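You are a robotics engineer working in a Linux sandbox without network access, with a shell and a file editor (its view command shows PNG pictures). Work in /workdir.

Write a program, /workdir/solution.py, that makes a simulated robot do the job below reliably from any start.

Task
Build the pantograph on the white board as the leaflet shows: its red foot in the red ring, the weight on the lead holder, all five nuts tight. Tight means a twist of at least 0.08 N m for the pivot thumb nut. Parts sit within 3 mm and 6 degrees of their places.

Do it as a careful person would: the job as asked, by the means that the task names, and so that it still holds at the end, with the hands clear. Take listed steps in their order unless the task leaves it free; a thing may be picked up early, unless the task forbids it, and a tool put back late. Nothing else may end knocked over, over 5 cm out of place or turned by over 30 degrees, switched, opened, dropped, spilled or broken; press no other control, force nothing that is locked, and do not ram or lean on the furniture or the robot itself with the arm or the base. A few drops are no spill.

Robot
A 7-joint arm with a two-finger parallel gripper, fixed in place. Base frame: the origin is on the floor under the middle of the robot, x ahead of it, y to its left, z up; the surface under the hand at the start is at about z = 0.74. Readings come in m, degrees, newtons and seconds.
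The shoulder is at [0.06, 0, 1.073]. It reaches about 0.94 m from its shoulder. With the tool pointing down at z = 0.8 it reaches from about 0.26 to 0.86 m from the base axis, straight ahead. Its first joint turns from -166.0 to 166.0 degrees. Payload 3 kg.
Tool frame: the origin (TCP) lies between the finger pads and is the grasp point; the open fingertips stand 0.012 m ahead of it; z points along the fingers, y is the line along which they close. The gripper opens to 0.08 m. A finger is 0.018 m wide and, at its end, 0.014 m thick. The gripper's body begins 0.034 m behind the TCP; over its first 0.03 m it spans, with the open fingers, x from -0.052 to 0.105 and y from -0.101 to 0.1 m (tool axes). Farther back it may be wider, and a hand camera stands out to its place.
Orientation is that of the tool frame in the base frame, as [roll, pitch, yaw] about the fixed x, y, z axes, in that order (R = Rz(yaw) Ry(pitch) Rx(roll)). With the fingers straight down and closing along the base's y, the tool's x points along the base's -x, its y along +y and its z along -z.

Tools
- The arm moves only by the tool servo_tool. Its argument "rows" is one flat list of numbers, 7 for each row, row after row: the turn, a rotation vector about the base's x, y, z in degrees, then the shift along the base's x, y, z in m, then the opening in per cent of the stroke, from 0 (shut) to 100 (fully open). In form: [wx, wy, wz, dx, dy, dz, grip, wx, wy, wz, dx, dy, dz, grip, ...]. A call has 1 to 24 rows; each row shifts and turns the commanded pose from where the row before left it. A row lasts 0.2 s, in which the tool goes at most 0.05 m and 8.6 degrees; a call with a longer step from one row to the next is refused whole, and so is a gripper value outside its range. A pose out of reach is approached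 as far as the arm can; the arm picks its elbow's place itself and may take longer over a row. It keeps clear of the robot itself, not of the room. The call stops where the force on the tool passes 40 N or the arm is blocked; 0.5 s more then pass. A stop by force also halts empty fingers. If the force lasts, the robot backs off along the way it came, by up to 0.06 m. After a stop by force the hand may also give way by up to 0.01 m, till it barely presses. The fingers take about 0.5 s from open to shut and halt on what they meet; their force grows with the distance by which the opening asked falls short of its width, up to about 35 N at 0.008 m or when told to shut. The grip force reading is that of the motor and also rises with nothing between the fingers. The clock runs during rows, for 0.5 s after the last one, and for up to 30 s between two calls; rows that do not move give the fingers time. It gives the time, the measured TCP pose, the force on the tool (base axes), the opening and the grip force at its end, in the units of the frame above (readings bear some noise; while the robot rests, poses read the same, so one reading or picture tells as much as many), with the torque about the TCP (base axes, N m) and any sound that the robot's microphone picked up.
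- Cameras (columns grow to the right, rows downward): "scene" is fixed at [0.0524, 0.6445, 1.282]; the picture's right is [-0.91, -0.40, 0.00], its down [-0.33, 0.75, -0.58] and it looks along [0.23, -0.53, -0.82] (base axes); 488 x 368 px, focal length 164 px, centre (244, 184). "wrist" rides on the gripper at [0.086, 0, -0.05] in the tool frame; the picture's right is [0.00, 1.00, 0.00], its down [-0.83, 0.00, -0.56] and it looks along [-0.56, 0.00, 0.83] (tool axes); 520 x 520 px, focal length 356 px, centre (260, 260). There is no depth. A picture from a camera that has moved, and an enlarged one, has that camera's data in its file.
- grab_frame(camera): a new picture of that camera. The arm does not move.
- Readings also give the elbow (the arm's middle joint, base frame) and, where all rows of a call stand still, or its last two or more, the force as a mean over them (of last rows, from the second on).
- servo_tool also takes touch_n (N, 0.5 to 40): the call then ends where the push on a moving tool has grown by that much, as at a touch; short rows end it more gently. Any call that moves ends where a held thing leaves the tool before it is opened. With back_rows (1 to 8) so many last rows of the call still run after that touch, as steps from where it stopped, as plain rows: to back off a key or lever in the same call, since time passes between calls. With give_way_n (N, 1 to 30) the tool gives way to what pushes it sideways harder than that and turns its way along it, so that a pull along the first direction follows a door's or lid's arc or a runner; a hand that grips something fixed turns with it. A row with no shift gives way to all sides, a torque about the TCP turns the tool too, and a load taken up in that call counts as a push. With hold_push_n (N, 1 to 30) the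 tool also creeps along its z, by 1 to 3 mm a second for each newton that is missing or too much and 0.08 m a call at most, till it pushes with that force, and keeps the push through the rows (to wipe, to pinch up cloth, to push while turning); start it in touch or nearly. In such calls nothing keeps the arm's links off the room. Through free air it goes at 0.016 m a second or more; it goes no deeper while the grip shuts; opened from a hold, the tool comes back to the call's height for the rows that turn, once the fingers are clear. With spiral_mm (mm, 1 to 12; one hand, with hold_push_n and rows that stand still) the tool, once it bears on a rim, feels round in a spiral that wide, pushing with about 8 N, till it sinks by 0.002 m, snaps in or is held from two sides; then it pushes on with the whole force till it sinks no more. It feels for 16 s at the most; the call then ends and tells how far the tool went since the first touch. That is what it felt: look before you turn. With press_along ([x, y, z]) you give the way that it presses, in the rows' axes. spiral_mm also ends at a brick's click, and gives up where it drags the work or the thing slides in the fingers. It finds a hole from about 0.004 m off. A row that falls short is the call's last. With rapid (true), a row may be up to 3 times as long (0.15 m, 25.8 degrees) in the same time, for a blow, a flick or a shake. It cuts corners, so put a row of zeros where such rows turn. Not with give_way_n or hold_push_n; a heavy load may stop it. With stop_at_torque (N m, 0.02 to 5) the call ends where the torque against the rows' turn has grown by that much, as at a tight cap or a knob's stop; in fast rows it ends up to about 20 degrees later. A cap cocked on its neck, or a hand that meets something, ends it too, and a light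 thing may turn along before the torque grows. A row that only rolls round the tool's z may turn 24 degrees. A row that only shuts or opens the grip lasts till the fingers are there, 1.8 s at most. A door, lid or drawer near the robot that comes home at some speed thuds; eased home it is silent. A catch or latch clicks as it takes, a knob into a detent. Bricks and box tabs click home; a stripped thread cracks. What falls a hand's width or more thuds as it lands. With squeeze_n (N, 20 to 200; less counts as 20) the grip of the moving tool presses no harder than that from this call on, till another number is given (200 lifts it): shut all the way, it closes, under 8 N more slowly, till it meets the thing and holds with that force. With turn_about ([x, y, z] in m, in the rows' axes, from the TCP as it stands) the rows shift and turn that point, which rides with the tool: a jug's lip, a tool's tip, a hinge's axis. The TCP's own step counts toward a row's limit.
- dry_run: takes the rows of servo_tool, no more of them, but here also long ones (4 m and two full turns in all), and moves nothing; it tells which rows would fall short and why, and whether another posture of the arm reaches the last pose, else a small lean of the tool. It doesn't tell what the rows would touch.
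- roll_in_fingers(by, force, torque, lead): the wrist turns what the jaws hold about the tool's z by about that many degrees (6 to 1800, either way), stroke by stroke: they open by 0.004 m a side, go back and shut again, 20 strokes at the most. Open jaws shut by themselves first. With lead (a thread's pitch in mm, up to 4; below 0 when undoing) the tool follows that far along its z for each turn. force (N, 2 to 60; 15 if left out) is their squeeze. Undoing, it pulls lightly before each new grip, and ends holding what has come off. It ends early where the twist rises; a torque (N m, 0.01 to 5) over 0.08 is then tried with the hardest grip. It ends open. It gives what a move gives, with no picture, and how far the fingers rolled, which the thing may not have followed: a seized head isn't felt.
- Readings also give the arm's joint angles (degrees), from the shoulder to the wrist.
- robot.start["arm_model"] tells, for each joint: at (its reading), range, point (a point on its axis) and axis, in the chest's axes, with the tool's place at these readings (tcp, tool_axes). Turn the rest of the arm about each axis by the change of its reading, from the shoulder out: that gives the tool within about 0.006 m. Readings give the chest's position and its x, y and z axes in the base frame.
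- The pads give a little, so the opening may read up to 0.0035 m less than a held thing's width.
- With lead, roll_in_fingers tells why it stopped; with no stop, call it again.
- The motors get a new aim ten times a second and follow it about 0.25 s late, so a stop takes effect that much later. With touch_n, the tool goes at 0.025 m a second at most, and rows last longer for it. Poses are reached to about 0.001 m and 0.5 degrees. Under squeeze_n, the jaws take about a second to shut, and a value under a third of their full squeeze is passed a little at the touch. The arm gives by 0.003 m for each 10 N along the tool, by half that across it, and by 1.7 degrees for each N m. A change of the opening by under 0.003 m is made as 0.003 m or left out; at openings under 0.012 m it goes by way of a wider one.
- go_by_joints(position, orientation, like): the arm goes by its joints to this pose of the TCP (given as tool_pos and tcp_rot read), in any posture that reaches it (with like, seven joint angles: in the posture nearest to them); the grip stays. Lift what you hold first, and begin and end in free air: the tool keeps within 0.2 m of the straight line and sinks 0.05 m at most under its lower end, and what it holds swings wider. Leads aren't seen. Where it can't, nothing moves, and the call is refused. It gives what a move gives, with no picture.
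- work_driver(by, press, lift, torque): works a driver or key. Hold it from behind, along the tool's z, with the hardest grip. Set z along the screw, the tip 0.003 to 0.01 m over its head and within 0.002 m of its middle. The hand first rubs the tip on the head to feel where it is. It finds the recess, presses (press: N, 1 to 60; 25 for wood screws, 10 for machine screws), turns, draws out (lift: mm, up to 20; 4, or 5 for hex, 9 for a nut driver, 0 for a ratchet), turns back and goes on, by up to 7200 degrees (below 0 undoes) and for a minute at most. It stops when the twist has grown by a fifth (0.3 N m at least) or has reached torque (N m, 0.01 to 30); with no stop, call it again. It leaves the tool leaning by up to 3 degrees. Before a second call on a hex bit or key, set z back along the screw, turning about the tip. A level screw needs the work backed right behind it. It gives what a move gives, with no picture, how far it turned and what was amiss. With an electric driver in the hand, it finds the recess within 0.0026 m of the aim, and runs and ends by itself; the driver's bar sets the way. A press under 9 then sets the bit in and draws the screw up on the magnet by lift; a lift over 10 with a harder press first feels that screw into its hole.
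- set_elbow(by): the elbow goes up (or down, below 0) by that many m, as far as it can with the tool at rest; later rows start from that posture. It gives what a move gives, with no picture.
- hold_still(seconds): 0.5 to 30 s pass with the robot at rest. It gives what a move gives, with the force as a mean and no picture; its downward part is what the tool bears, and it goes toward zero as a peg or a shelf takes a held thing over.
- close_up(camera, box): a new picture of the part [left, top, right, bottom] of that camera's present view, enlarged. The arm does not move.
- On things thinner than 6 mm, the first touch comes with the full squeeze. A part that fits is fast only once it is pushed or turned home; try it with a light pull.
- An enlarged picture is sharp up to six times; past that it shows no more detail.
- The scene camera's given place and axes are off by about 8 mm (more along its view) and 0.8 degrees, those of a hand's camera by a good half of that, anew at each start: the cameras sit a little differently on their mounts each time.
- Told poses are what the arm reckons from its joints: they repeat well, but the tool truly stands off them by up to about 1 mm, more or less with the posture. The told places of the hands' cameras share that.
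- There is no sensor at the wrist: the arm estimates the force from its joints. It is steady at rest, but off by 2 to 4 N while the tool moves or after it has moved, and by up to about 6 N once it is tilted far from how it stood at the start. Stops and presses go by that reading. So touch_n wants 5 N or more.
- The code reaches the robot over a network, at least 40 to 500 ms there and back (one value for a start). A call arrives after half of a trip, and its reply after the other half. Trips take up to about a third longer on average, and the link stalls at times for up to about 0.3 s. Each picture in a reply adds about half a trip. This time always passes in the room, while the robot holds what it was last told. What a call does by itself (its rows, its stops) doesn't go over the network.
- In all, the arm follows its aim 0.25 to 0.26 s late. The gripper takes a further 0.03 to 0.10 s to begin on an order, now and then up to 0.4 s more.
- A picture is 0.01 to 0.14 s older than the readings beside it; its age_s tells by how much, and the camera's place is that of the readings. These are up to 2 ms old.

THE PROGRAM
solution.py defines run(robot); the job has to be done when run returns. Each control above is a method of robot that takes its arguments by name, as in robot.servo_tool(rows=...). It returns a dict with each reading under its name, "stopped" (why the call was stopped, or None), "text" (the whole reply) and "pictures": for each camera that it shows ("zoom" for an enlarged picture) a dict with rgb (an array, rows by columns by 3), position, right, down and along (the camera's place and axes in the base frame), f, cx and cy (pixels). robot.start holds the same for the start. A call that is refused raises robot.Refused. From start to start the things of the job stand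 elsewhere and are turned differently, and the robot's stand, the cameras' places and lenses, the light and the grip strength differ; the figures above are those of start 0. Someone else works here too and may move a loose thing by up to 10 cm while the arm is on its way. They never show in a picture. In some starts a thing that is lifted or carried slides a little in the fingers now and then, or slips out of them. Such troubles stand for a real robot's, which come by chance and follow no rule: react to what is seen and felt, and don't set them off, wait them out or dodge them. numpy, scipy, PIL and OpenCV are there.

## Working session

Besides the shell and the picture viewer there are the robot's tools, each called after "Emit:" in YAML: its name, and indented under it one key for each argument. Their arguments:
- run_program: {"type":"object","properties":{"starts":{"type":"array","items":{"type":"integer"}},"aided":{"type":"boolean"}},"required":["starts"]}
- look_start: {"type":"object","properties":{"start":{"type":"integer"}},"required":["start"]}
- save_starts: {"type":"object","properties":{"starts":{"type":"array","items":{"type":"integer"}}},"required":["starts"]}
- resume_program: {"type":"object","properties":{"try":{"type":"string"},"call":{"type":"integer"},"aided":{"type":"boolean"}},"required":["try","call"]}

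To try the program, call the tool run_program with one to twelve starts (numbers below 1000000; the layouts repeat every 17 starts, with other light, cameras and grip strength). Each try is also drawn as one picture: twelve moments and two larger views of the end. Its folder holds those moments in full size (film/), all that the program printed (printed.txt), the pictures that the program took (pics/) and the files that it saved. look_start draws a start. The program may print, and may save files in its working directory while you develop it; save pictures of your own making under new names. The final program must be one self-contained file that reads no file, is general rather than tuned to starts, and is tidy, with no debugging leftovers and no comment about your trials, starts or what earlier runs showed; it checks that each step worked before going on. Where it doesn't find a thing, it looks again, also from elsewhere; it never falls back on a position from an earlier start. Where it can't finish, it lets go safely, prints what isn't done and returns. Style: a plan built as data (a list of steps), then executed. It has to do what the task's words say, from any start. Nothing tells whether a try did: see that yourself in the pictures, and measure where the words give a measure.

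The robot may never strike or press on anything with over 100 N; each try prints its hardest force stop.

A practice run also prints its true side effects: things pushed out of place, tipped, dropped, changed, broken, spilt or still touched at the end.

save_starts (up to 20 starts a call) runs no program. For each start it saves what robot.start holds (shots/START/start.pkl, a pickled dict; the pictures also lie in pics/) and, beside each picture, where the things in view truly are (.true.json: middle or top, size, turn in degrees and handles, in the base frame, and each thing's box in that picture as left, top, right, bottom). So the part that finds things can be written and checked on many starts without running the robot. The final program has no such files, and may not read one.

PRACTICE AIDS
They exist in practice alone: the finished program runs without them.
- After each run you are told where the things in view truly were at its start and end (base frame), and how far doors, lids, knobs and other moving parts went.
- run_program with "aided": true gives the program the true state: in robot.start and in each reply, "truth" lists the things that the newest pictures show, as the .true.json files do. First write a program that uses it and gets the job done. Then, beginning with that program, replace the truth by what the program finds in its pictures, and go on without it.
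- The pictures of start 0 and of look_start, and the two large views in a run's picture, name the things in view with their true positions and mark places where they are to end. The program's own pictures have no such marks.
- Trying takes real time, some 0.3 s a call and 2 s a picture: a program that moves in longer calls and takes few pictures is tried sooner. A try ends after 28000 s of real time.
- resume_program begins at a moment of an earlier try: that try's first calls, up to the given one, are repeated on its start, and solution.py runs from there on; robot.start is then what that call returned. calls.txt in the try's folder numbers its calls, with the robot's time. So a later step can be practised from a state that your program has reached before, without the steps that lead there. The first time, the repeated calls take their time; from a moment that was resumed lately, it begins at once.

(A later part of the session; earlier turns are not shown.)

```bash
cd /workdir && ls -la . dev dev/src && cat dev/build.py dev/debug.py dev/off.py dev/x_survey.py
```

```text
.:
total 64
drwxr-xr-x  9 agent agent  4096 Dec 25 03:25 .
drwxr-xr-x 22 root  root   4096 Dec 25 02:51 ..
drwxr-xr-x  2 agent agent  4096 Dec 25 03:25 data
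drwxr-xr-x  3 agent agent  4096 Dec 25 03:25 dev
drwxr-xr-x  2 agent agent  4096 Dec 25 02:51 pics
drwxr-xr-x 28 agent agent  4096 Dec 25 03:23 runs
drwxr-xr-x 19 agent agent  4096 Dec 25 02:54 shots
-rw-r--r--  1 agent agent 23596 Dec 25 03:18 solution.py
drwxr-xr-x  3 agent agent  4096 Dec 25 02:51 start0
drwxr-xr-x  2 agent agent  4096 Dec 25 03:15 tmp

dev:
total 76
drwxr-xr-x 3 agent agent  4096 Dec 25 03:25 .
drwxr-xr-x 9 agent agent  4096 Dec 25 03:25 ..
-rw-r--r-- 1 agent agent  1477 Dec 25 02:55 base.py
-rw-r--r-- 1 agent agent   502 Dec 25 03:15 build.py
-rw-r--r-- 1 agent agent   972 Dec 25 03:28 debug.py
-rw-r--r-- 1 agent agent 37063 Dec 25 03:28 lib.py
-rw-r--r-- 1 agent agent   328 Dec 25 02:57 mont.py
-rw-r--r-- 1 agent agent  1097 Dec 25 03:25 off.py
drwxr-xr-x 2 agent agent  4096 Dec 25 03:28 src
-rw-r--r-- 1 agent agent  1523 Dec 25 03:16 x_survey.py

dev/src:
total 56
drwxr-xr-x 2 agent agent 4096 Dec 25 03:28 .
drwxr-xr-x 3 agent agent 4096 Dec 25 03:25 ..
-rw-r--r-- 1 agent agent 3427 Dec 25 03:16 a_head.py
-rw-r--r-- 1 agent agent 9493 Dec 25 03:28 b_arm.py
-rw-r--r-- 1 agent agent 8782 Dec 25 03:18 c_board.py
-rw-r--r-- 1 agent agent 6139 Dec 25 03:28 d_shapes.py
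-rw-r--r-- 1 agent agent 8248 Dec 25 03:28 e_fit.py
import sys, glob, re
final = '--final' in sys.argv
extra = [a for a in sys.argv[1:] if not a.startswith('--')]
s = ''.join(open(f).read() for f in sorted(glob.glob('/workdir/dev/src/*.py')))
if final:
    s = ''.join(l for l in s.splitlines(True) if not l.rstrip().endswith('#DBG')).rstrip() + '\n'
else:
    s += '\n\n' + open('/workdir/dev/debug.py').read()
    for e in extra: s += '\n\n' + open(e).read()
open('/workdir/dev/lib.py' if '--lib' in sys.argv else '/workdir/solution.py', 'w').write(s)
import pickle
_log = open('trace.txt', 'w') if __name__ != 'lib' else None
def trace(control, arguments, reply):
    a = {k: (len(v) // 7 if k == 'rows' else v) for k, v in arguments.items()}
    extra = [l for l in reply['text'].splitlines() if not l.startswith(('t:', 'tool_pos', 'tcp_rot', 'wrist_force', 'ft_torque', 'gripper_width', 'grasp_force', 'joint angles', 'elbow', 'joints allow', 'chest', 'mean force'))]
    print(reply['t'], control, a, reply['tool_pos'], reply['tcp_rot'], 'F', reply['wrist_force'], 'T', reply['ft_torque'], 'w', reply['gripper_width'], reply['grasp_force'], 'q', reply['joint angles'], ' | '.join(extra), file=_log, flush=True)
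def overlay(view, items, gamma=0.75):
    im = (255 * (view.rgb / 255.) ** gamma).astype('u1')
    for shape, place in items:
        for p in view.project(visible_edges(view, shape, place)[1]):
            cv2.circle(im, (int(p[0] * 16), int(p[1] * 16)), 20, (0, 255, 255), -1, cv2.LINE_AA, 4)
    return im
import sys; sys.path.insert(0,'/workdir/dev')
from lib import *
def mkview(d):
    v=View(dict(rgb=d['rgb'],f=d['f'],cx=d['c'][0]+.5,cy=d['c'][1]+.5,position=[0,0,0],right=[1,0,0],down=[0,1,0],along=[0,0,1]),d['camera'],d['tool']); v.opening=d['opening']; return v
def load(n):
    D=pickle.load(open(f'/workdir/data/s{n}.pkl','rb'))
    D['survey']=[mkview(d) for d in D['views'] if d['tag']=='survey']
    D['nut']=[mkview(d) for d in D['views'] if d['tag']=='nut']
    for t in D['truth']:
        t['p']=apply(inverse(D['kit']),1000*np.array(t['centre'])); t['a']=wrap(t.get('yaw',0)-bearing(D['kit'][:3,0]))
    return D
def save(ims,cols,name='/workdir/tmp/a.png',scale=1):
    h=max(i.shape[0] for i in ims);w=max(i.shape[1] for i in ims);rows=(len(ims)+cols-1)//cols
    M=np.zeros((rows*h,cols*w,3),np.uint8)
    for k,i in enumerate(ims):
        if i.ndim==2: i=np.dstack([i]*3)
        M[k//cols*h:k//cols*h+i.shape[0],k%cols*w:k%cols*w+i.shape[1]]=np.clip(i,0,255)
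    if scale!=1: M=cv2.resize(M,None,fx=scale,fy=scale,interpolation=cv2.INTER_AREA)
    cv2.imwrite(name,M[...,::-1])
def run(robot):
    arm = Arm(robot)
    truth = {}
    def note():
        for t in robot_last[0].get('truth', []) or []:
            truth[(t['name'], tuple(np.round(t['centre'], 2)))] = t
    robot_last = [robot.start]
    for nm in ('grab_frame', 'close_up'):
        def wrapf(f):
            def g(**kw):
                r = f(**kw); robot_last[0] = r; note(); return r
            return g
        setattr(robot, nm, wrapf(getattr(robot, nm)))
    note()
    find_board(arm)
    out = []
    def best(point, distance, headings, leans):
        for lean in leans:
            for h in headings:
                t = arm.looking(point, distance, arm.outward(point) + h, lean)
                if arm.reaches(t): return t
    def keep(tag, v):
        out.append(dict(tag=tag, rgb=v.rgb, f=v.focal, c=v.centre, camera=v.camera, tool=v.tool, opening=v.opening))
    for c in ((-345, 80), (-345, -100), (345, -100), (345, 80)):
        arm.move(best([*c, -10], 320, (0,), (28, 20, 12, 4, -4)))
        keep('survey', arm.photo())
    for t in list(truth.values()):
        if t['name'] == 'pivot thumb nut' and (t['tilt'] or t['foot_top_z'][0] < 0.745):
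            p = apply(inverse(arm.kit), 1000 * np.array(t['centre']))
            for h, lean in ((0, 25), (-80, 0), (60, 0), (170, 0)):
                arm.move(best(p, 180, (h,), (lean, lean - 10)))
                keep('nut', arm.photo(p, 22))
    pickle.dump(dict(views=out, kit=arm.kit, truth=list(truth.values()), cam=arm.camera_in_tool), open('data.pkl', 'wb'))
```

```bash
cd /workdir && cat dev/src/a_head.py dev/src/b_arm.py
```

```text
"""Builds the pantograph kit on its drawing board, in the order of the leaflet.

Lengths are in mm and angles in degrees. Poses are 4 x 4 matrices in the kit frame: its origin is the
middle of the white board's top, x runs from the post to the lead and y towards the leaflet.
"""
from dataclasses import dataclass, field

import cv2
import numpy as np
from scipy.optimize import least_squares
from scipy.spatial.transform import Rotation

# ---------------------------------------------------------------------------------------------
# The kit
# ---------------------------------------------------------------------------------------------

TRAY_Z, TABLE_Z = -10.0, -19.0
BOARD_HALF, TRAY_HALF = (195.0, 131.0), (430.0, 165.0)
TABLE_IN_BASE = 740.0
PITCH = 120.0
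POST, RING, LEAD = np.array([-155.0, -75.0]), np.array([0.0, -75.0]), np.array([155.0, -75.0])
APEX = RING + [0.0, np.sqrt((2 * PITCH) ** 2 - 155.0 ** 2)]
LEFT, RIGHT = (POST + APEX) / 2, (APEX + LEAD) / 2
OUTLINE_HALF = 14.0
UP = np.array([0.0, 0.0, 1.0])


class Trouble(Exception):
    """A step did not work out."""


# ---------------------------------------------------------------------------------------------
# Geometry
# ---------------------------------------------------------------------------------------------

def unit(v):
    v = np.asarray(v, float)
    return v / (np.linalg.norm(v, axis=-1, keepdims=True) + 1e-12)


def turn(vector):
    return Rotation.from_rotvec(np.asarray(vector, float), degrees=True).as_matrix()


def turn_of(matrix):
    return Rotation.from_matrix(matrix).as_rotvec(degrees=True)


def pose(position=(0, 0, 0), rotation=None):
    out = np.eye(4)
    out[:3, 3] = position
    if rotation is not None:
        out[:3, :3] = rotation
    return out


def flat_pose(xy, z, yaw=0.0):
    return pose([xy[0], xy[1], z], turn([0, 0, yaw]))


def inverse(frame):
    return pose(-frame[:3, :3].T @ frame[:3, 3], frame[:3, :3].T)


def apply(frame, points):
    return np.asarray(points, float) @ frame[:3, :3].T + frame[:3, 3]


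def shifted(frame, offset):
    return pose(frame[:3, 3] + offset, frame[:3, :3])


def raised(frame, height):
    return shifted(frame, height * UP)


def nudged(frame, change):
    """The frame shifted, and turned about its own origin."""
    return pose(frame[:3, 3] + change[:3, 3], change[:3, :3] @ frame[:3, :3])


def gap(start, end):
    return end[:3, 3] - start[:3, 3], turn_of(end[:3, :3] @ start[:3, :3].T)


def bearing(v):
    return float(np.degrees(np.arctan2(v[1], v[0])))


def towards(angle):
    return np.array([np.cos(np.radians(angle)), np.sin(np.radians(angle)), 0.0])


def wrap(angle, low=-180.0):
    return (angle - low) % 360.0 + low


def angle_between(a, b):
    return float(np.degrees(np.arccos(np.clip(unit(a) @ unit(b), -1, 1))))


def hand_rotation(heading, lean=0.0):
    """Fingers down, camera looking towards heading; a positive lean lifts the camera's side."""
    return turn([0, 0, heading]) @ turn([0, lean, 0]) @ np.diag([-1.0, 1.0, -1.0])


def heading_of(frame):
    return bearing(frame[:3, 1]) - 90.0


def floor_at(points):
    """Height of the board, the tray or the table under these points."""
    x, y = np.abs(np.asarray(points)[..., 0]), np.abs(np.asarray(points)[..., 1])
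    on_tray = np.where((x <= TRAY_HALF[0]) & (y <= TRAY_HALF[1]), TRAY_Z, TABLE_Z)
    return np.where((x <= BOARD_HALF[0]) & (y <= BOARD_HALF[1]), 0.0, on_tray)


# ---------------------------------------------------------------------------------------------
# The arm and its camera
# ---------------------------------------------------------------------------------------------

def camera_pose(picture):
    axes = np.array([picture["right"], picture["down"], picture["along"]]).T
    return pose(1000 * np.array(picture["position"]), Rotation.from_matrix(axes).as_matrix())


def tool_pose(reply):
    rotation = Rotation.from_euler("xyz", reply["tcp_rot"], degrees=True).as_matrix()
    return pose(1000 * np.array(reply["tool_pos"]), rotation)


class View:
    """A picture, with the poses of the camera and the tool that took it."""

    def __init__(self, picture, camera, tool):
        self.rgb = np.asarray(picture["rgb"])
        self.log = np.log(self.rgb.astype(np.float32) + 12.0)
        self.focal = picture["f"]
        self.centre = np.array([picture["cx"], picture["cy"]]) - 0.5
        self.told = camera_pose(picture)
        self.camera, self.tool = camera, tool
        self.opening = 80.0
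        self.blockers, self.fields, self.smoothed = [], {}, {}

    def smooth(self, blur):
        blur = round(float(blur) * 2) / 2
        if blur not in self.smoothed:
            self.smoothed[blur] = cv2.GaussianBlur(colour_boost(self.log), (0, 0), blur)
        return self.smoothed[blur]

    @property
    def eye(self):
        return self.camera[:3, 3]

    def project(self, points):
        local = (np.asarray(points, float) - self.eye) @ self.camera[:3, :3]
        return local[..., :2] / np.maximum(local[..., 2:], 1.0) * self.focal + self.centre

    def inside(self, pixels, margin=2):
        size = np.array(self.rgb.shape[1::-1])
        return ((pixels >= margin) & (pixels <= size - 1 - margin)).all(-1)

    def behind_fingers(self, points):
        """Whether a finger lies on the line of sight to each point."""
        back = inverse(self.tool)
        eye, rays = apply(back, self.eye), apply(back, points)
        rays = rays - eye + 1e-9
        half, hidden = self.opening / 2, False
        for side in (-1, 1):
            for inner, outer, wide, top, tip in FINGER_BOXES:
                a = (np.array([-wide, side * (half + inner), top]) - eye) / rays
                b = (np.array([wide, side * (half + outer), tip]) - eye) / rays
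                enter, leave = np.minimum(a, b).max(-1), np.maximum(a, b).min(-1)
                hidden = hidden | ((enter < leave) & (enter < 1))
        return hidden

    def sees(self, points, margin=2):
        return self.inside(self.project(points), margin) & ~self.behind_fingers(points)


def sample(image, pixels):
    grid = np.asarray(pixels, np.float32)
    flat = grid.reshape(grid.shape[0], -1, 2)
    values = cv2.remap(image, flat[..., 0], flat[..., 1], cv2.INTER_LINEAR, borderMode=cv2.BORDER_REPLICATE)
    return values.reshape(grid.shape[:-1] + image.shape[2:])


# A finger as boxes: inner and outer face from the pad, half width, upper and lower end along the tool's z.
FINGER_BOXES = [(-0.5, 16.0, 10.0, -10.0, 13.0), (6.0, 28.0, 12.0, -40.0, -6.0)]
FINGERTIP = 12.0
SHOULDER = np.array([60.0, 0.0, 1073.0])
HEADING_RANGE = (-100.0, 192.0)
WRIST_RANGE = (270.0, 704.0)


class Arm:
    """Moves the tool in the kit frame and takes pictures with the hand camera."""

    def __init__(self, robot):
        self.robot = robot
        self.reply = robot.start
        self.measured = tool_pose(robot.start)
        self.bias = np.eye(4)
        self.commanded = self.measured.copy()
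        self.opening = 1000 * robot.start["gripper_width"]
        picture = robot.start["pictures"]["wrist"]
        self.mount = inverse(self.measured) @ camera_pose(picture)
        self.lens = picture
        self.correction = np.eye(4)
        self.kit = pose([0, 0, TABLE_IN_BASE - TABLE_Z])

    @property
    def tool(self):
        return inverse(self.kit) @ self.measured

    @property
    def aim(self):
        return inverse(self.kit) @ self.commanded

    @property
    def width(self):
        return 1000 * self.reply["gripper_width"]

    @property
    def camera_in_tool(self):
        return self.mount @ self.correction

    def outward(self, point):
        """The heading that points from the shoulder to this point."""
        return bearing(np.asarray(point)[:2] - apply(inverse(self.kit), SHOULDER)[:2])

    def wrist_turn(self, tool):
        return wrap(heading_of(tool) - self.outward(tool[:3, 3] - 210 * tool[:3, 2]), -135.0)

    def reaches(self, tool):
        along = tool[:3, 2]
        flange = tool[:3, 3] - 210 * along - apply(inverse(self.kit), SHOULDER)
        wrist = np.linalg.norm(flange - 88 * unit(flange - (flange @ along) * along))
        return (WRIST_RANGE[0] < wrist < WRIST_RANGE[1]
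                and HEADING_RANGE[0] < self.wrist_turn(tool) < HEADING_RANGE[1])

    def call(self, control, **arguments):
        self.reply = getattr(self.robot, control)(**arguments)
        self.measured = nudged(tool_pose(self.reply), self.bias)
        trace(control, arguments, self.reply)  #DBG
        return self.reply

    def between(self, start, end, step, step_turn=8.0):
        """Poses from start to end, turning the way that the wrist's range allows."""
        first = self.outward(start[:3, 3] - 210 * start[:3, 2])
        sweep = (wrap(self.outward(end[:3, 3] - 210 * end[:3, 2]) - first)
                 + self.wrist_turn(end) - self.wrist_turn(start))
        rest = turn_of(turn([0, 0, -sweep]) @ end[:3, :3] @ start[:3, :3].T)
        shift = end[:3, 3] - start[:3, 3]
        count = int(max(1, np.ceil(np.linalg.norm(shift) / step),
                        np.ceil((abs(sweep) + np.linalg.norm(rest)) / step_turn)))
        return [pose(start[:3, 3] + s * shift, turn([0, 0, s * sweep]) @ turn(s * rest) @ start[:3, :3])
                for s in np.arange(1, count + 1) / count]

    def follow(self, poses, **options):
        """Runs through the poses, a row each. Returns why the robot stopped, or None."""
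        for first in range(0, len(poses), 24):
            rows = []
            for target in poses[first:first + 24]:
                target = self.kit @ target
                shift, twist = gap(self.commanded, target)
                rows += [*twist, *shift / 1000, min(100.0, self.opening / 0.8)]
                self.commanded = target
            stopped = self.call("servo_tool", rows=[float(v) for v in rows], **options)["stopped"]
            if stopped:
                self.commanded = self.measured.copy()
                return stopped
        self.settle(0.3)
        return None

    def settle(self, share):
        """Draws the reckoned command towards the measured pose, which scatters about the true command."""
        shift, twist = gap(self.commanded, self.measured)
        if np.linalg.norm(shift) > 4 or np.linalg.norm(twist) > 2:
            share = 1.0
        self.commanded = nudged(self.commanded, pose(share * shift, turn(share * twist)))

    def move(self, *targets, step=40.0, **options):
        poses, start = [], self.aim
        for target in targets:
            poses += self.between(start, target, step)
            start = target
        return self.follow(poses, **options)

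    def grip(self, opening, **options):
        self.opening = opening
        self.follow([self.aim], **options)

    def view_of(self, picture):
        """The picture as a view. Its camera data tell the tool's pose best, so the readings are tied to them."""
        tool = camera_pose(picture) @ inverse(self.mount)
        shift, twist = gap(self.measured, tool)
        change = pose(shift, turn(twist))
        self.bias, self.commanded, self.measured = nudged(self.bias, change), nudged(self.commanded, change), tool
        told = inverse(self.kit) @ camera_pose(picture)
        view = View(picture, told @ self.correction, told @ inverse(self.mount))
        view.opening = self.width
        return view

    def photo(self, points=None, border=0.0):
        """A picture of the whole view, or one enlarged on these points and a border round them."""
        if points is not None:
            whole = View(self.lens, self.tool @ self.camera_in_tool, self.tool)
            points = np.atleast_2d(points)
            pixels = whole.project(points)
            grow = border * whole.focal / ((points - whole.eye) @ whole.camera[:3, 2]).clip(30)[:, None]
            size = whole.rgb.shape[0]
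            low, high = (pixels - 1.2 * grow).min(0).clip(0, size), (pixels + 1.2 * grow).max(0).clip(0, size)
            side = int(max(size / 6 + 1, (high - low).max()))
            if side < 0.9 * size:
                left, top = (int(v) for v in ((low + high - side) / 2).clip(0, size - side))
                reply = self.robot.close_up(camera="wrist", box=[left, top, left + side, top + side])
                return self.view_of(reply["pictures"]["zoom"])
        return self.view_of(self.robot.grab_frame(camera="wrist")["pictures"]["wrist"])

    def looking(self, point, distance, heading, lean, slant=None):
        """The tool pose whose camera sees the point, slant off the vertical or else in mid-picture."""
        rotation = hand_rotation(heading, lean)
        camera = self.camera_in_tool
        ray = rotation @ camera[:3, 2]
        if slant is not None:
            ray = np.sin(np.radians(slant)) * towards(heading) - np.cos(np.radians(slant)) * UP
        return pose(np.asarray(point) - distance * ray - rotation @ camera[:3, 3], rotation)
```

```bash
cd /workdir && cat dev/src/c_board.py dev/src/d_shapes.py dev/src/e_fit.py
```

```text
# ---------------------------------------------------------------------------------------------
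# Finding the board and calibrating the camera on its printed outline
# ---------------------------------------------------------------------------------------------

# Where the camera looks, its heading from straight out, and the hand's lean.
CALIBRATION_VIEWS = [((0, 0), 0, 25), ((110, 0), -85, 20), ((110, 0), 0, 0), ((-110, 0), 0, -10),
                     ((-90, 0), 90, 10), ((0, 0), 175, 25), ((70, 0), 175, 0)]


def outline_samples():
    """Points on the long printed lines, clear of crossings, post and drawing, and their directions."""
    lines = []
    for a, b in ((POST, APEX), (APEX, LEAD), (RING, RIGHT), (RING, LEFT)):
        along = unit(b - a)
        for side in (-1, 1):
            lines.append((a + side * OUTLINE_HALF * np.array([-along[1], along[0]]), along, np.linalg.norm(b - a)))
    points, directions = [], []
    for start, along, length in lines:
        for s in np.arange(0, length, 4.0):
            p = start + s * along
            crossing = any(abs(along @ d) < 0.9 and abs(d[0] * (p - o)[1] - d[1] * (p - o)[0]) < 6
                           for o, d, _ in lines)
            joint = min(np.linalg.norm(p - j) for j in (LEFT, RIGHT, APEX)) < 25
            if not (crossing or joint or np.linalg.norm(p - POST) < 35 or np.linalg.norm(p - RING) < 55):
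                points.append([*p, 0.0])
                directions.append([*along, 0.0])
    return np.array(points), np.array(directions)


def plane_grid(centre, half, z, step):
    xs = np.arange(centre[0] - half[0], centre[0] + half[0], step)
    ys = np.arange(centre[1] - half[1], centre[1] + half[1], step)
    x, y = np.meshgrid(xs, ys)
    return np.stack([x, y, np.broadcast_to(z, x.shape)], -1)


def match_outline(view):
    """The share of the outline that shows at its best place in this view, and that place."""
    red = cv2.GaussianBlur(view.log[..., 0], (0, 0), 0.6)
    ridge = cv2.morphologyEx(red, cv2.MORPH_BLACKHAT, np.ones((7, 7), np.uint8))
    paper = cv2.dilate(cv2.GaussianBlur(view.log, (0, 0), 1.5), np.ones((5, 5), np.uint8))
    white = paper[..., 2].copy() - paper[..., 0] > -0.45
    lines = np.clip((ridge - 0.06) / 0.06, 0, 1) * white
    step, reach = 2.0, 110
    axis = view.camera[:3, 2]
    middle = view.eye - axis * view.eye[2] / axis[2]
    grid = plane_grid(middle, (500, 500), 0.0, step)
    flat = sample(cv2.dilate(lines.astype(np.float32), np.ones((2, 2), np.uint8)), view.project(grid))
    flat = cv2.dilate(flat * view.sees(grid), np.ones((3, 3), np.uint8))
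    flat = cv2.GaussianBlur(flat, (0, 0), 1.0)
    points, directions = outline_samples()
    across = np.cross(UP, directions)
    best = (0.0, None)
    for yaw in range(0, 360, 2):
        kernel = np.zeros((2 * reach + 1, 2 * reach + 1), np.float32)
        for offset, weight in ((0, 1.0), (-12, -0.5), (12, -0.5)):
            cells = np.round((points + offset * across) @ turn([0, 0, yaw]).T / step).astype(int) + reach
            np.add.at(kernel, (cells[:, 1], cells[:, 0]), weight / len(points))
        score = cv2.filter2D(flat, -1, kernel, borderType=cv2.BORDER_CONSTANT)
        cell = np.unravel_index(score.argmax(), score.shape)
        if score[cell] > best[0]:
            best = (float(score[cell]), flat_pose(grid[cell], 0.0, yaw))
    return best


def image_normals(view, points, directions):
    pixels = view.project(points)
    along = unit(view.project(points + 0.1 * directions) - pixels)
    return pixels, along, np.stack([-along[:, 1], along[:, 0]], -1)


def peak_offsets(profiles, index):
    """Parabolic refinement of one peak in each row."""
    rows, index = np.arange(len(index)), index.clip(1, profiles.shape[1] - 2)
    before, at, after = (profiles[rows, index + k] for k in (-1, 0, 1))
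    return index + np.clip(0.5 * (before - after) / np.minimum(before - 2 * at + after, -1e-9), -1, 1)


def find_lines(view, points, directions, reach):
    """For each point of the outline: whether a thin dark line is near it, where, and its normal."""
    pixels, along, normals = image_normals(view, points, directions)
    offsets = np.arange(-reach - 4, reach + 4.01, 0.25)
    across = pixels[:, None] + offsets[None, :, None] * normals[:, None]
    red = np.ascontiguousarray(view.log[..., 0])
    profiles = cv2.GaussianBlur(sum(sample(red, across + k * along[:, None]) for k in (-1, 0, 1)) / 3, (0, 1), 2.5)
    before, at, after = profiles[:, :-32], profiles[:, 16:-16], profiles[:, 32:]
    depth = (before + after) / 2 - at
    index = depth.argmax(1)
    found = (np.minimum(before, after) - at)[np.arange(len(index)), index] > 0.05
    offset = offsets[16] + 0.25 * peak_offsets(depth, index)
    return found & view.sees(points, 8), pixels + offset[:, None] * normals, normals


def calibrate(arm, views, reaches, height_doubt=0.01):
    """Fits the board's pose and the camera's mounting error to the views. Returns the median miss."""
    points, directions = outline_samples()
    first_kit, first_correction = arm.kit, arm.correction
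    prior = np.array([30, 30, height_doubt, 10] + ([8] * 3 + [1] * 3 if len(views) > 2 else [0.01] * 6))

    def place(x):
        arm.kit = first_kit @ flat_pose(x[:2], x[2], x[3])
        arm.correction = first_correction @ pose(x[4:7], turn(x[7:]))
        for view in views:
            view.camera = inverse(arm.kit) @ view.told @ arm.correction
            view.tool = inverse(arm.kit) @ view.told @ inverse(arm.mount)

    def misses(x, seen):
        place(x)
        return np.concatenate([((view.project(points[ok]) - pixels[ok]) * normals[ok]).sum(1)
                               for view, (ok, pixels, normals) in zip(views, seen)] + [x / prior])

    x = np.zeros(10)
    for reach in reaches:
        place(x)
        seen = [find_lines(view, points, directions, reach) for view in views]
        fit = least_squares(misses, x, args=(seen,), loss="soft_l1", f_scale=0.4)
        x = fit.x
    place(x)
    if len(fit.fun) < 0.5 * len(points) * len(views):
        return np.inf
    return float(np.median(np.abs(fit.fun)))


def find_board(arm):
    """Looks round over the table till the printed outline shows, then calibrates on it."""
    first = arm.outward(arm.tool[:3, 3])
    arm.grip(80.0)
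    for swing in (None, 0, 30, -30, 60, -60, 90, -90):
        if swing is not None:
            heading = float(np.clip(first + swing, -100, 100))
            place = SHOULDER * [1, 1, 0] + 420 * towards(heading) + 370 * UP
            here = arm.aim
            arm.move(pose([*here[:2, 3], max(here[2, 3], 340)], here[:3, :3]), pose(place, hand_rotation(heading, 12)))
        view = arm.photo()
        score, place = match_outline(view)
        print("outline", swing, round(score, 2))  #DBG
        if score > 0.45:
            unknown = arm.kit
            arm.kit = arm.kit @ place
            if calibrate(arm, [view], (8, 5, 3)) < 1.5:
                break
            arm.kit = unknown
    else:
        raise Trouble("the drawing board was not found")
    outward = arm.outward([0, 0])
    for distance in (230, 270):
        views, mounts = [], []
        for target, heading, lean in CALIBRATION_VIEWS:
            arm.move(arm.looking([*target, 0], distance + 2 * lean, outward + heading, lean))
            views.append(arm.photo())
            mounts.append(inverse(tool_pose(arm.reply)) @ views[-1].told)
            if len(views) == 1:
                calibrate(arm, views, (10, 5, 3))
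        mounts = np.array(mounts)
        arm.mount = pose(mounts[:, :3, 3].mean(0), Rotation.from_matrix(mounts[:, :3, :3]).mean().as_matrix())
        if calibrate(arm, views, (16, 8, 4), 3.0) < 0.6:
            break
    else:
        raise Trouble("the camera could not be calibrated on the board")
    print("calibrated", arm.kit[:3, 3].round(2), round(bearing(arm.kit[:3, 0]), 2), arm.camera_in_tool[:3, 3].round(2), turn_of(arm.correction[:3, :3]).round(2))  #DBG
    arm.opening = 30.0
    for spot in ((0, 15), (-120, 60)):
        level = pose([*spot, FINGERTIP], hand_rotation(outward))
        arm.move(raised(level, 60), raised(level, 25))
        arm.photo()
        arm.move(raised(level, 7), step=5)
        touched = arm.move(raised(level, -7), step=0.7, touch_n=6)
        height = arm.tool[2, 3] - FINGERTIP
        arm.move(raised(level, 60))
        if touched and abs(height) < 6:
            arm.kit = raised(arm.kit, height)
            miss = calibrate(arm, views, (8, 4, 3))
            print("touched", round(miss, 3), arm.kit[:3, 3].round(2), round(bearing(arm.kit[:3, 0]), 2), arm.camera_in_tool[:3, 3].round(2), turn_of(arm.correction[:3, :3]).round(2))  #DBG
            return
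    raise Trouble("the board was not felt where it was seen")


# ---------------------------------------------------------------------------------------------
# Shapes of the parts
# ---------------------------------------------------------------------------------------------

@dataclass(frozen=True)
class Shape:
    """A part in its own frame: z is up from its underside, x runs along a bar from its first hole or stud."""
    name: str
    middle: tuple
    slabs: tuple = ()    # x from, x to, half width, z from, z to
    drums: tuple = ()    # x, radius, z from, z to
    circles: tuple = ()  # x, radius, z, weight
    width: float = 0.0   # between the fingers

    def hides(self, eye, points, skin=0.2):
        """Whether the part's own body lies on the line of sight to each point."""
        rays = points - eye + 1e-9
        hidden = np.zeros(len(points), bool)
        for x0, x1, half, z0, z1 in self.slabs:
            a = (np.array([x0, -half, z0]) + skin - eye) / rays
            b = (np.array([x1, half, z1]) - skin - eye) / rays
            enter, leave = np.minimum(a, b).max(1), np.maximum(a, b).min(1)
            hidden |= (enter < leave) & (enter < 1) & (leave > 0)
        for x, radius, z0, z1 in self.drums:
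            start = eye[:2] - [x, 0]
            square = (rays[:, :2] ** 2).sum(1)
            nearest = -(rays[:, :2] @ start) / square
            spread = nearest ** 2 - (start @ start - (radius - skin) ** 2) / square
            half = np.sqrt(spread.clip(0))
            a, b = (z0 + skin - eye[2]) / rays[:, 2], (z1 - skin - eye[2]) / rays[:, 2]
            enter, leave = np.maximum(nearest - half, np.minimum(a, b)), np.minimum(nearest + half, np.maximum(a, b))
            hidden |= (enter < leave) & (enter < 1) & (leave > 0)
        return hidden

    def edges(self, eye):
        """Points, directions and weights of the edges that show from this eye."""
        pieces = []

        def line(a, b, spacing, weight):
            a, b = np.array(a, float), np.array(b, float)
            count = int(np.clip(np.linalg.norm(b - a) / spacing, 2, 60))
            share = (np.arange(count)[:, None] + 0.5) / count
            pieces.append(np.c_[a + share * (b - a), np.tile(unit(b - a), (count, 1)), np.full(count, weight)])

        for x0, x1, half, z0, z1 in self.slabs:
            for z in (z0, z1):
                for y in (-half, half):
                    line((x0, y, z), (x1, y, z), 4.0, 1.0)
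                for x in (x0, x1):
                    line((x, -half, z), (x, half, z), 2.0, 1.0)
        for x, radius, z0, z1 in self.drums:
            distance = np.hypot(eye[0] - x, eye[1])
            if distance > 0.25 * abs(eye[2] - z1) + radius:
                for side in (-1, 1):
                    foot = [x, 0, 0] + radius * towards(
                        bearing(eye[:2] - [x, 0]) + side * np.degrees(np.arccos(radius / distance)))
                    line(foot + z0 * UP, foot + z1 * UP, 1.5, 1.0)
        for x, radius, z, weight in self.circles:
            angles = np.linspace(0, 2 * np.pi, int(12 + 3 * radius), endpoint=False)
            c, s, one = np.cos(angles), np.sin(angles), np.ones(len(angles))
            pieces.append(np.c_[x + radius * c, radius * s, z * one, -s, c, 0 * one, weight * one])
        edges = np.concatenate(pieces)
        edges = edges[~self.hides(eye, edges[:, :3])]
        return edges[:, :3], edges[:, 3:6], edges[:, 6]

    def hull(self, spacing=4.0):
        """Points all over the part's outside."""
        points = []
        for x0, x1, half, z0, z1 in self.slabs:
            points.append(box_points((x0, -half, z0), (x1, half, z1), spacing))
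        for x, radius, z0, z1 in self.drums:
            rim = np.array([[x, 0, 0] + share * radius * towards(a) for a in range(0, 360, 20) for share in (0.4, 1)])
            points += [rim + z * UP for z in np.linspace(z0, z1, int((z1 - z0) / spacing) + 2)]
        return np.concatenate(points)


def box_points(low, high, spacing):
    axes = [np.linspace(a, b, int(np.ceil(abs(b - a) / spacing)) + 1) for a, b in zip(low, high)]
    points = np.stack(np.meshgrid(*axes), -1).reshape(-1, 3)
    return points[((points == low) | (points == high)).any(1)]


BAR_THICK, FOOT, STUD_TOP = 7.0, 8.0, 23.0


def stud_circles(x, base=BAR_THICK, top=STUD_TOP):
    return (x, 3.0, base, 0.7), (x, 3.0, top - 1.7, 1.0), (x, 1.6, top, 0.7)


def hole_circles(x, radius, top, weight=1.5):
    return (x, radius, top, weight), (x, radius, 0.0, weight)


LONG_PALE = Shape(
    "long pale bar", (120, 0, 3.5), width=22.0, slabs=((-11, 251, 11, 0, 7),),
    drums=((120, 3, 7, 21.3), (240, 3, 7, 21.3), (120, 9, -8, 0), (240, 9, -8, 0)),
    circles=hole_circles(0, 3.4, 7) + stud_circles(120) + stud_circles(240))
SHORT_PALE = Shape(
    "short pale bar", (60, 0, 3.5), width=22.0, slabs=((-11.3, 11.3, 11.3, -0.2, 7.2), (11.3, 131, 11, 0, 7)),
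    drums=((0, 3, 7, 21.3), (120, 3, 7, 21.3), (0, 5, -8, 0), (120, 9, -8, 0)),
    circles=stud_circles(0) + stud_circles(120))
LONG_DARK = Shape(
    "long dark bar", (120, 0, 3.5), width=22.0, slabs=((-11, 253, 11, 0, 7),),
    drums=((240, 9.5, -6, 18), (214, 5, -19, 0)),
    circles=hole_circles(0, 3.4, 7) + hole_circles(120, 3.4, 7)
    + ((240, 9.5, 18, 1.0), (240, 6.3, 18, 1.0), (240, 9.5, 7, 1.0)))
SHORT_DARK = Shape(
    "short dark bar", (60, 0, 3.5), width=22.0, slabs=((-11, 131, 11, 0, 7),),
    circles=hole_circles(0, 3.4, 7) + hole_circles(120, 3.4, 7))
WASHER = Shape(
    "washer", (0, 0, 2), width=19.0, drums=((0, 9.5, 0, 4),),
    circles=((0, 9.5, 0, 1.0), (0, 9.5, 4, 1.0)) + hole_circles(0, 3.3, 4, 0.7))
NUT = Shape(
    "nut", (0, 0, 7), width=24.0, drums=((0, 11.9, 3.7, 11.3), (0, 11.2, 3, 12), (0, 7, 0, 3)),
    circles=((0, 11.3, 12, 1.0), (0, 11.8, 3.5, 1.0), (0, 7, 0, 1.0)) + hole_circles(0, 3.25, 12))
WEIGHT = Shape(
    "weight", (0, 0, 6), width=28.0, drums=((0, 14, 0, 12),),
    circles=((0, 14, 0, 0.6), (0, 14, 12, 1.0)) + hole_circles(0, 4.35, 12))
HOLDER = Shape(
    "lead holder", (0, 0, 55), width=12.0, drums=((0, 6, 10, 57), (0, 4, 57, 78), (0, 2, 0, 10)),
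    circles=((0, 6, 56.5, 1.0), (0, 4, 57.5, 0.5), (0, 4, 73, 1.0), (0, 3.6, 79, 1.0)))


# ---------------------------------------------------------------------------------------------
# Fitting shapes to pictures
# ---------------------------------------------------------------------------------------------

def colour_boost(log):
    """Stresses changes of hue over those of light and shade."""
    grey = log.mean(-1, keepdims=True)
    return ((grey + 2.5 * (log - grey)) / np.sqrt(3)).astype(np.float32)


def edge_field(image, blur, faint=0.07):
    """The doubled direction of the edge at each pixel; its length nears 1 for any clear edge."""
    smooth = cv2.GaussianBlur(image, (0, 0), blur)
    scale = 2.5 * np.hypot(blur, 1.0) / 8
    gx, gy = scale * cv2.Sobel(smooth, -1, 1, 0), scale * cv2.Sobel(smooth, -1, 0, 1)
    xx, yy, xy = (gx * gx).sum(-1), (gy * gy).sum(-1), (gx * gy).sum(-1)
    return (np.dstack([xx - yy, 2 * xy]) / (xx + yy + faint ** 2)[..., None]).astype(np.float32)


def field_of(view, blur):
    blur = round(float(np.clip(blur, 0.7, 8)) * 2) / 2
    if blur not in view.fields:
        view.fields[blur] = edge_field(colour_boost(view.log), blur)
    return view.fields[blur]


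def doubled(normals):
    return np.stack([normals[..., 0] ** 2 - normals[..., 1] ** 2, 2 * normals[..., 0] * normals[..., 1]], -1)


def pixels_per_mm(view, points):
    return view.focal / np.maximum((points - view.eye) @ view.camera[:3, 2], 20.0)


def visible_edges(view, shape, place):
    """The shape's edges that this view shows: points in its own frame, in the kit's, directions and weights."""
    local, directions, weights = shape.edges(apply(inverse(place), view.eye))
    points = apply(place, local)
    shown = view.sees(points, 3)
    for other, there in view.blockers:
        back = inverse(there)
        shown &= ~other.hides(apply(back, view.eye), apply(back, points), -0.5)
    return local[shown], points[shown], directions[shown] @ place[:3, :3].T, weights[shown]


def edge_scores(view, shape, place, offsets, tolerance):
    """How well the shape's edges lie on the picture's, from -1 to 1, for each shift of the shape."""
    _, points, directions, weights = visible_edges(view, shape, place)
    if len(points) < 8:
        return np.zeros(len(offsets))
    field = field_of(view, 0.5 * tolerance * np.median(pixels_per_mm(view, points)))
    wanted = doubled(image_normals(view, points, directions)[2]) * weights[:, None]
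    return np.einsum("ijk,jk->i", sample(field, view.project(points + offsets[:, None])), wanted) / weights.sum()


def nearest_edges(view, points, directions, reach):
    """The clearest edge within reach of each point: where it is, its normal and how much it counts."""
    pixels, along, normals = image_normals(view, points, directions)
    scale = pixels_per_mm(view, points)
    span = np.maximum(reach * scale, 2.0)
    steps = np.linspace(-1, 1, 33)
    smooth = view.smooth(np.clip(np.median(span) / 8, 0.7, 3.0))
    across = pixels[:, None] + (span[:, None] * steps)[..., None] * normals[:, None]
    half = np.maximum(span / 8, 1.0)[:, None, None] * normals[:, None]
    side = np.maximum(0.25 * scale, 1.0)[:, None, None] * along[:, None]
    change = sum(sample(smooth, across + half + k * side) - sample(smooth, across - half + k * side) for k in (-1, 0, 1))
    strength = np.linalg.norm(change, axis=-1) / 3
    crest = np.zeros(strength.shape, bool)
    crest[:, 1:-1] = (strength[:, 1:-1] >= strength[:, :-2]) & (strength[:, 1:-1] > strength[:, 2:])
    merit = crest * np.sqrt(strength) * np.exp(-0.8 * steps ** 2)
    index = merit.argmax(1)
    contrast = (crest * strength)[np.arange(len(index)), index]
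    offset = span * (peak_offsets(strength, index) / 16 - 1)
    return pixels + offset[:, None] * normals, normals, contrast ** 2 / (contrast ** 2 + 0.04 ** 2)


def moved(place, pivot, x):
    """The pose after a shift and a turn about the pivot, both in the shape's own axes."""
    rotation = turn(x[3:])
    return place @ pose(x[:3] + pivot - rotation @ pivot, rotation)


def refine(views, shape, place, doubt, reaches=(1.6, 1.0, 0.6, 0.4), expected=None):
    """Draws the shape onto the nearest edges. Doubt is how far it may shift and turn from the expected pose."""
    pivot, doubt = np.array(shape.middle, float), np.asarray(doubt, float)
    expected = place if expected is None else expected
    change = inverse(expected) @ place
    x = np.r_[apply(change, pivot) - pivot, turn_of(change[:3, :3])]
    for reach in reaches:
        place, seen = moved(expected, pivot, x), []
        for view in views:
            local, points, directions, weights = visible_edges(view, shape, place)
            if len(points) >= 8:
                pixels, normals, clear = nearest_edges(view, points, directions, reach)
                seen.append((view, local, pixels, normals / pixels_per_mm(view, points)[:, None], weights * clear))
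        if not seen:
            break

        def misses(y):
            there = moved(expected, pivot, y)
            return np.concatenate([((v.project(apply(there, p)) - q) * n).sum(1) for v, p, q, n, _ in seen])

        weights = np.concatenate([s[4] for s in seen])
        for _ in range(4):
            miss = misses(x)
            slope = np.stack([(misses(x + 0.01 * e) - miss) / 0.01 for e in np.eye(6)], 1)
            trust = weights / (1 + (miss / (0.35 * reach)) ** 2) ** 2 / EDGE_DOUBT ** 2
            x = x - np.linalg.solve(slope.T @ (slope * trust[:, None]) + np.diag(doubt ** -2.0),
                                    slope.T @ (miss * trust) + x / doubt ** 2)
    return moved(expected, pivot, x)


def agreement(views, shape, place, tolerance=0.3):
    """The share of the shape's edges that have a like edge of the pictures right on them."""
    hits = total = 0.0
    for view in views:
        _, points, directions, weights = visible_edges(view, shape, place)
        if len(points) >= 8:
            scale = pixels_per_mm(view, points)
            found, normals, clear = nearest_edges(view, points, directions, 2 * tolerance)
            miss = np.linalg.norm(found - view.project(points), axis=1) / np.maximum(tolerance * scale, 1.0)
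            aligned = (sample(field_of(view, 0.2 * np.median(scale)), found[None])[0] * doubled(normals)).sum(1)
            hits += (weights * clear * np.exp(-0.5 * miss ** 4) * (2.5 * aligned).clip(0, 1)).sum()
            total += weights.sum()
    return hits / max(total, 15.0)


EDGE_DOUBT = 0.4


def locate(views, shape, guesses, across, along, doubt, step=1.0, tries=3, expected=None):
    """The pose near one of the guesses that fits the views best, and its agreement with them."""
    grid = plane_grid((0, 0), (across + 0.01, across + 0.01), 0.0, step).reshape(-1, 3)
    grid = grid[np.linalg.norm(grid, axis=1) <= across + step]
    depths = np.arange(-along, along + 0.01, step)
    coarse = []
    for guess in guesses:
        ray = unit(apply(guess, shape.middle) - views[0].eye)
        side = unit(np.cross(views[0].camera[:3, 1], ray))
        offsets = grid @ np.array([side, np.cross(ray, side), ray])
        guess = shifted(guess, offsets[edge_scores(views[0], shape, guess, offsets, step).argmax()])
        ray = unit(apply(guess, shape.middle) - views[0].eye)
        offsets = np.concatenate([depths[:, None] * ray + k * step * side for k in (-0.7, 0, 0.7)])
        scores = sum(edge_scores(view, shape, guess, offsets, step) for view in views)
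        coarse.append((scores.max(), shifted(guess, offsets[scores.argmax()])))
    coarse.sort(key=lambda entry: -entry[0])
    fits = [refine(views, shape, guess, doubt, expected=expected) for _, guess in coarse[:tries]]
    scores = [agreement(views, shape, fit) for fit in fits]
    return fits[int(np.argmax(scores))], max(scores)


def upright(axis):
    """The least turn that takes the z axis to this axis."""
    hinge = np.cross(UP, axis)
    return turn(angle_between(UP, axis) * (unit(hinge) if np.linalg.norm(hinge) > 1e-6 else np.array([1.0, 0, 0])))


def posed(shape, middle, rotation):
    return pose(np.asarray(middle) - rotation @ np.array(shape.middle, float), rotation)


def all_directions(count):
    z = 1 - 2 * np.arange(count) / (count - 1)
    return [np.sqrt(1 - h * h) * towards(137.508 * k) + h * UP for k, h in enumerate(z)]
```

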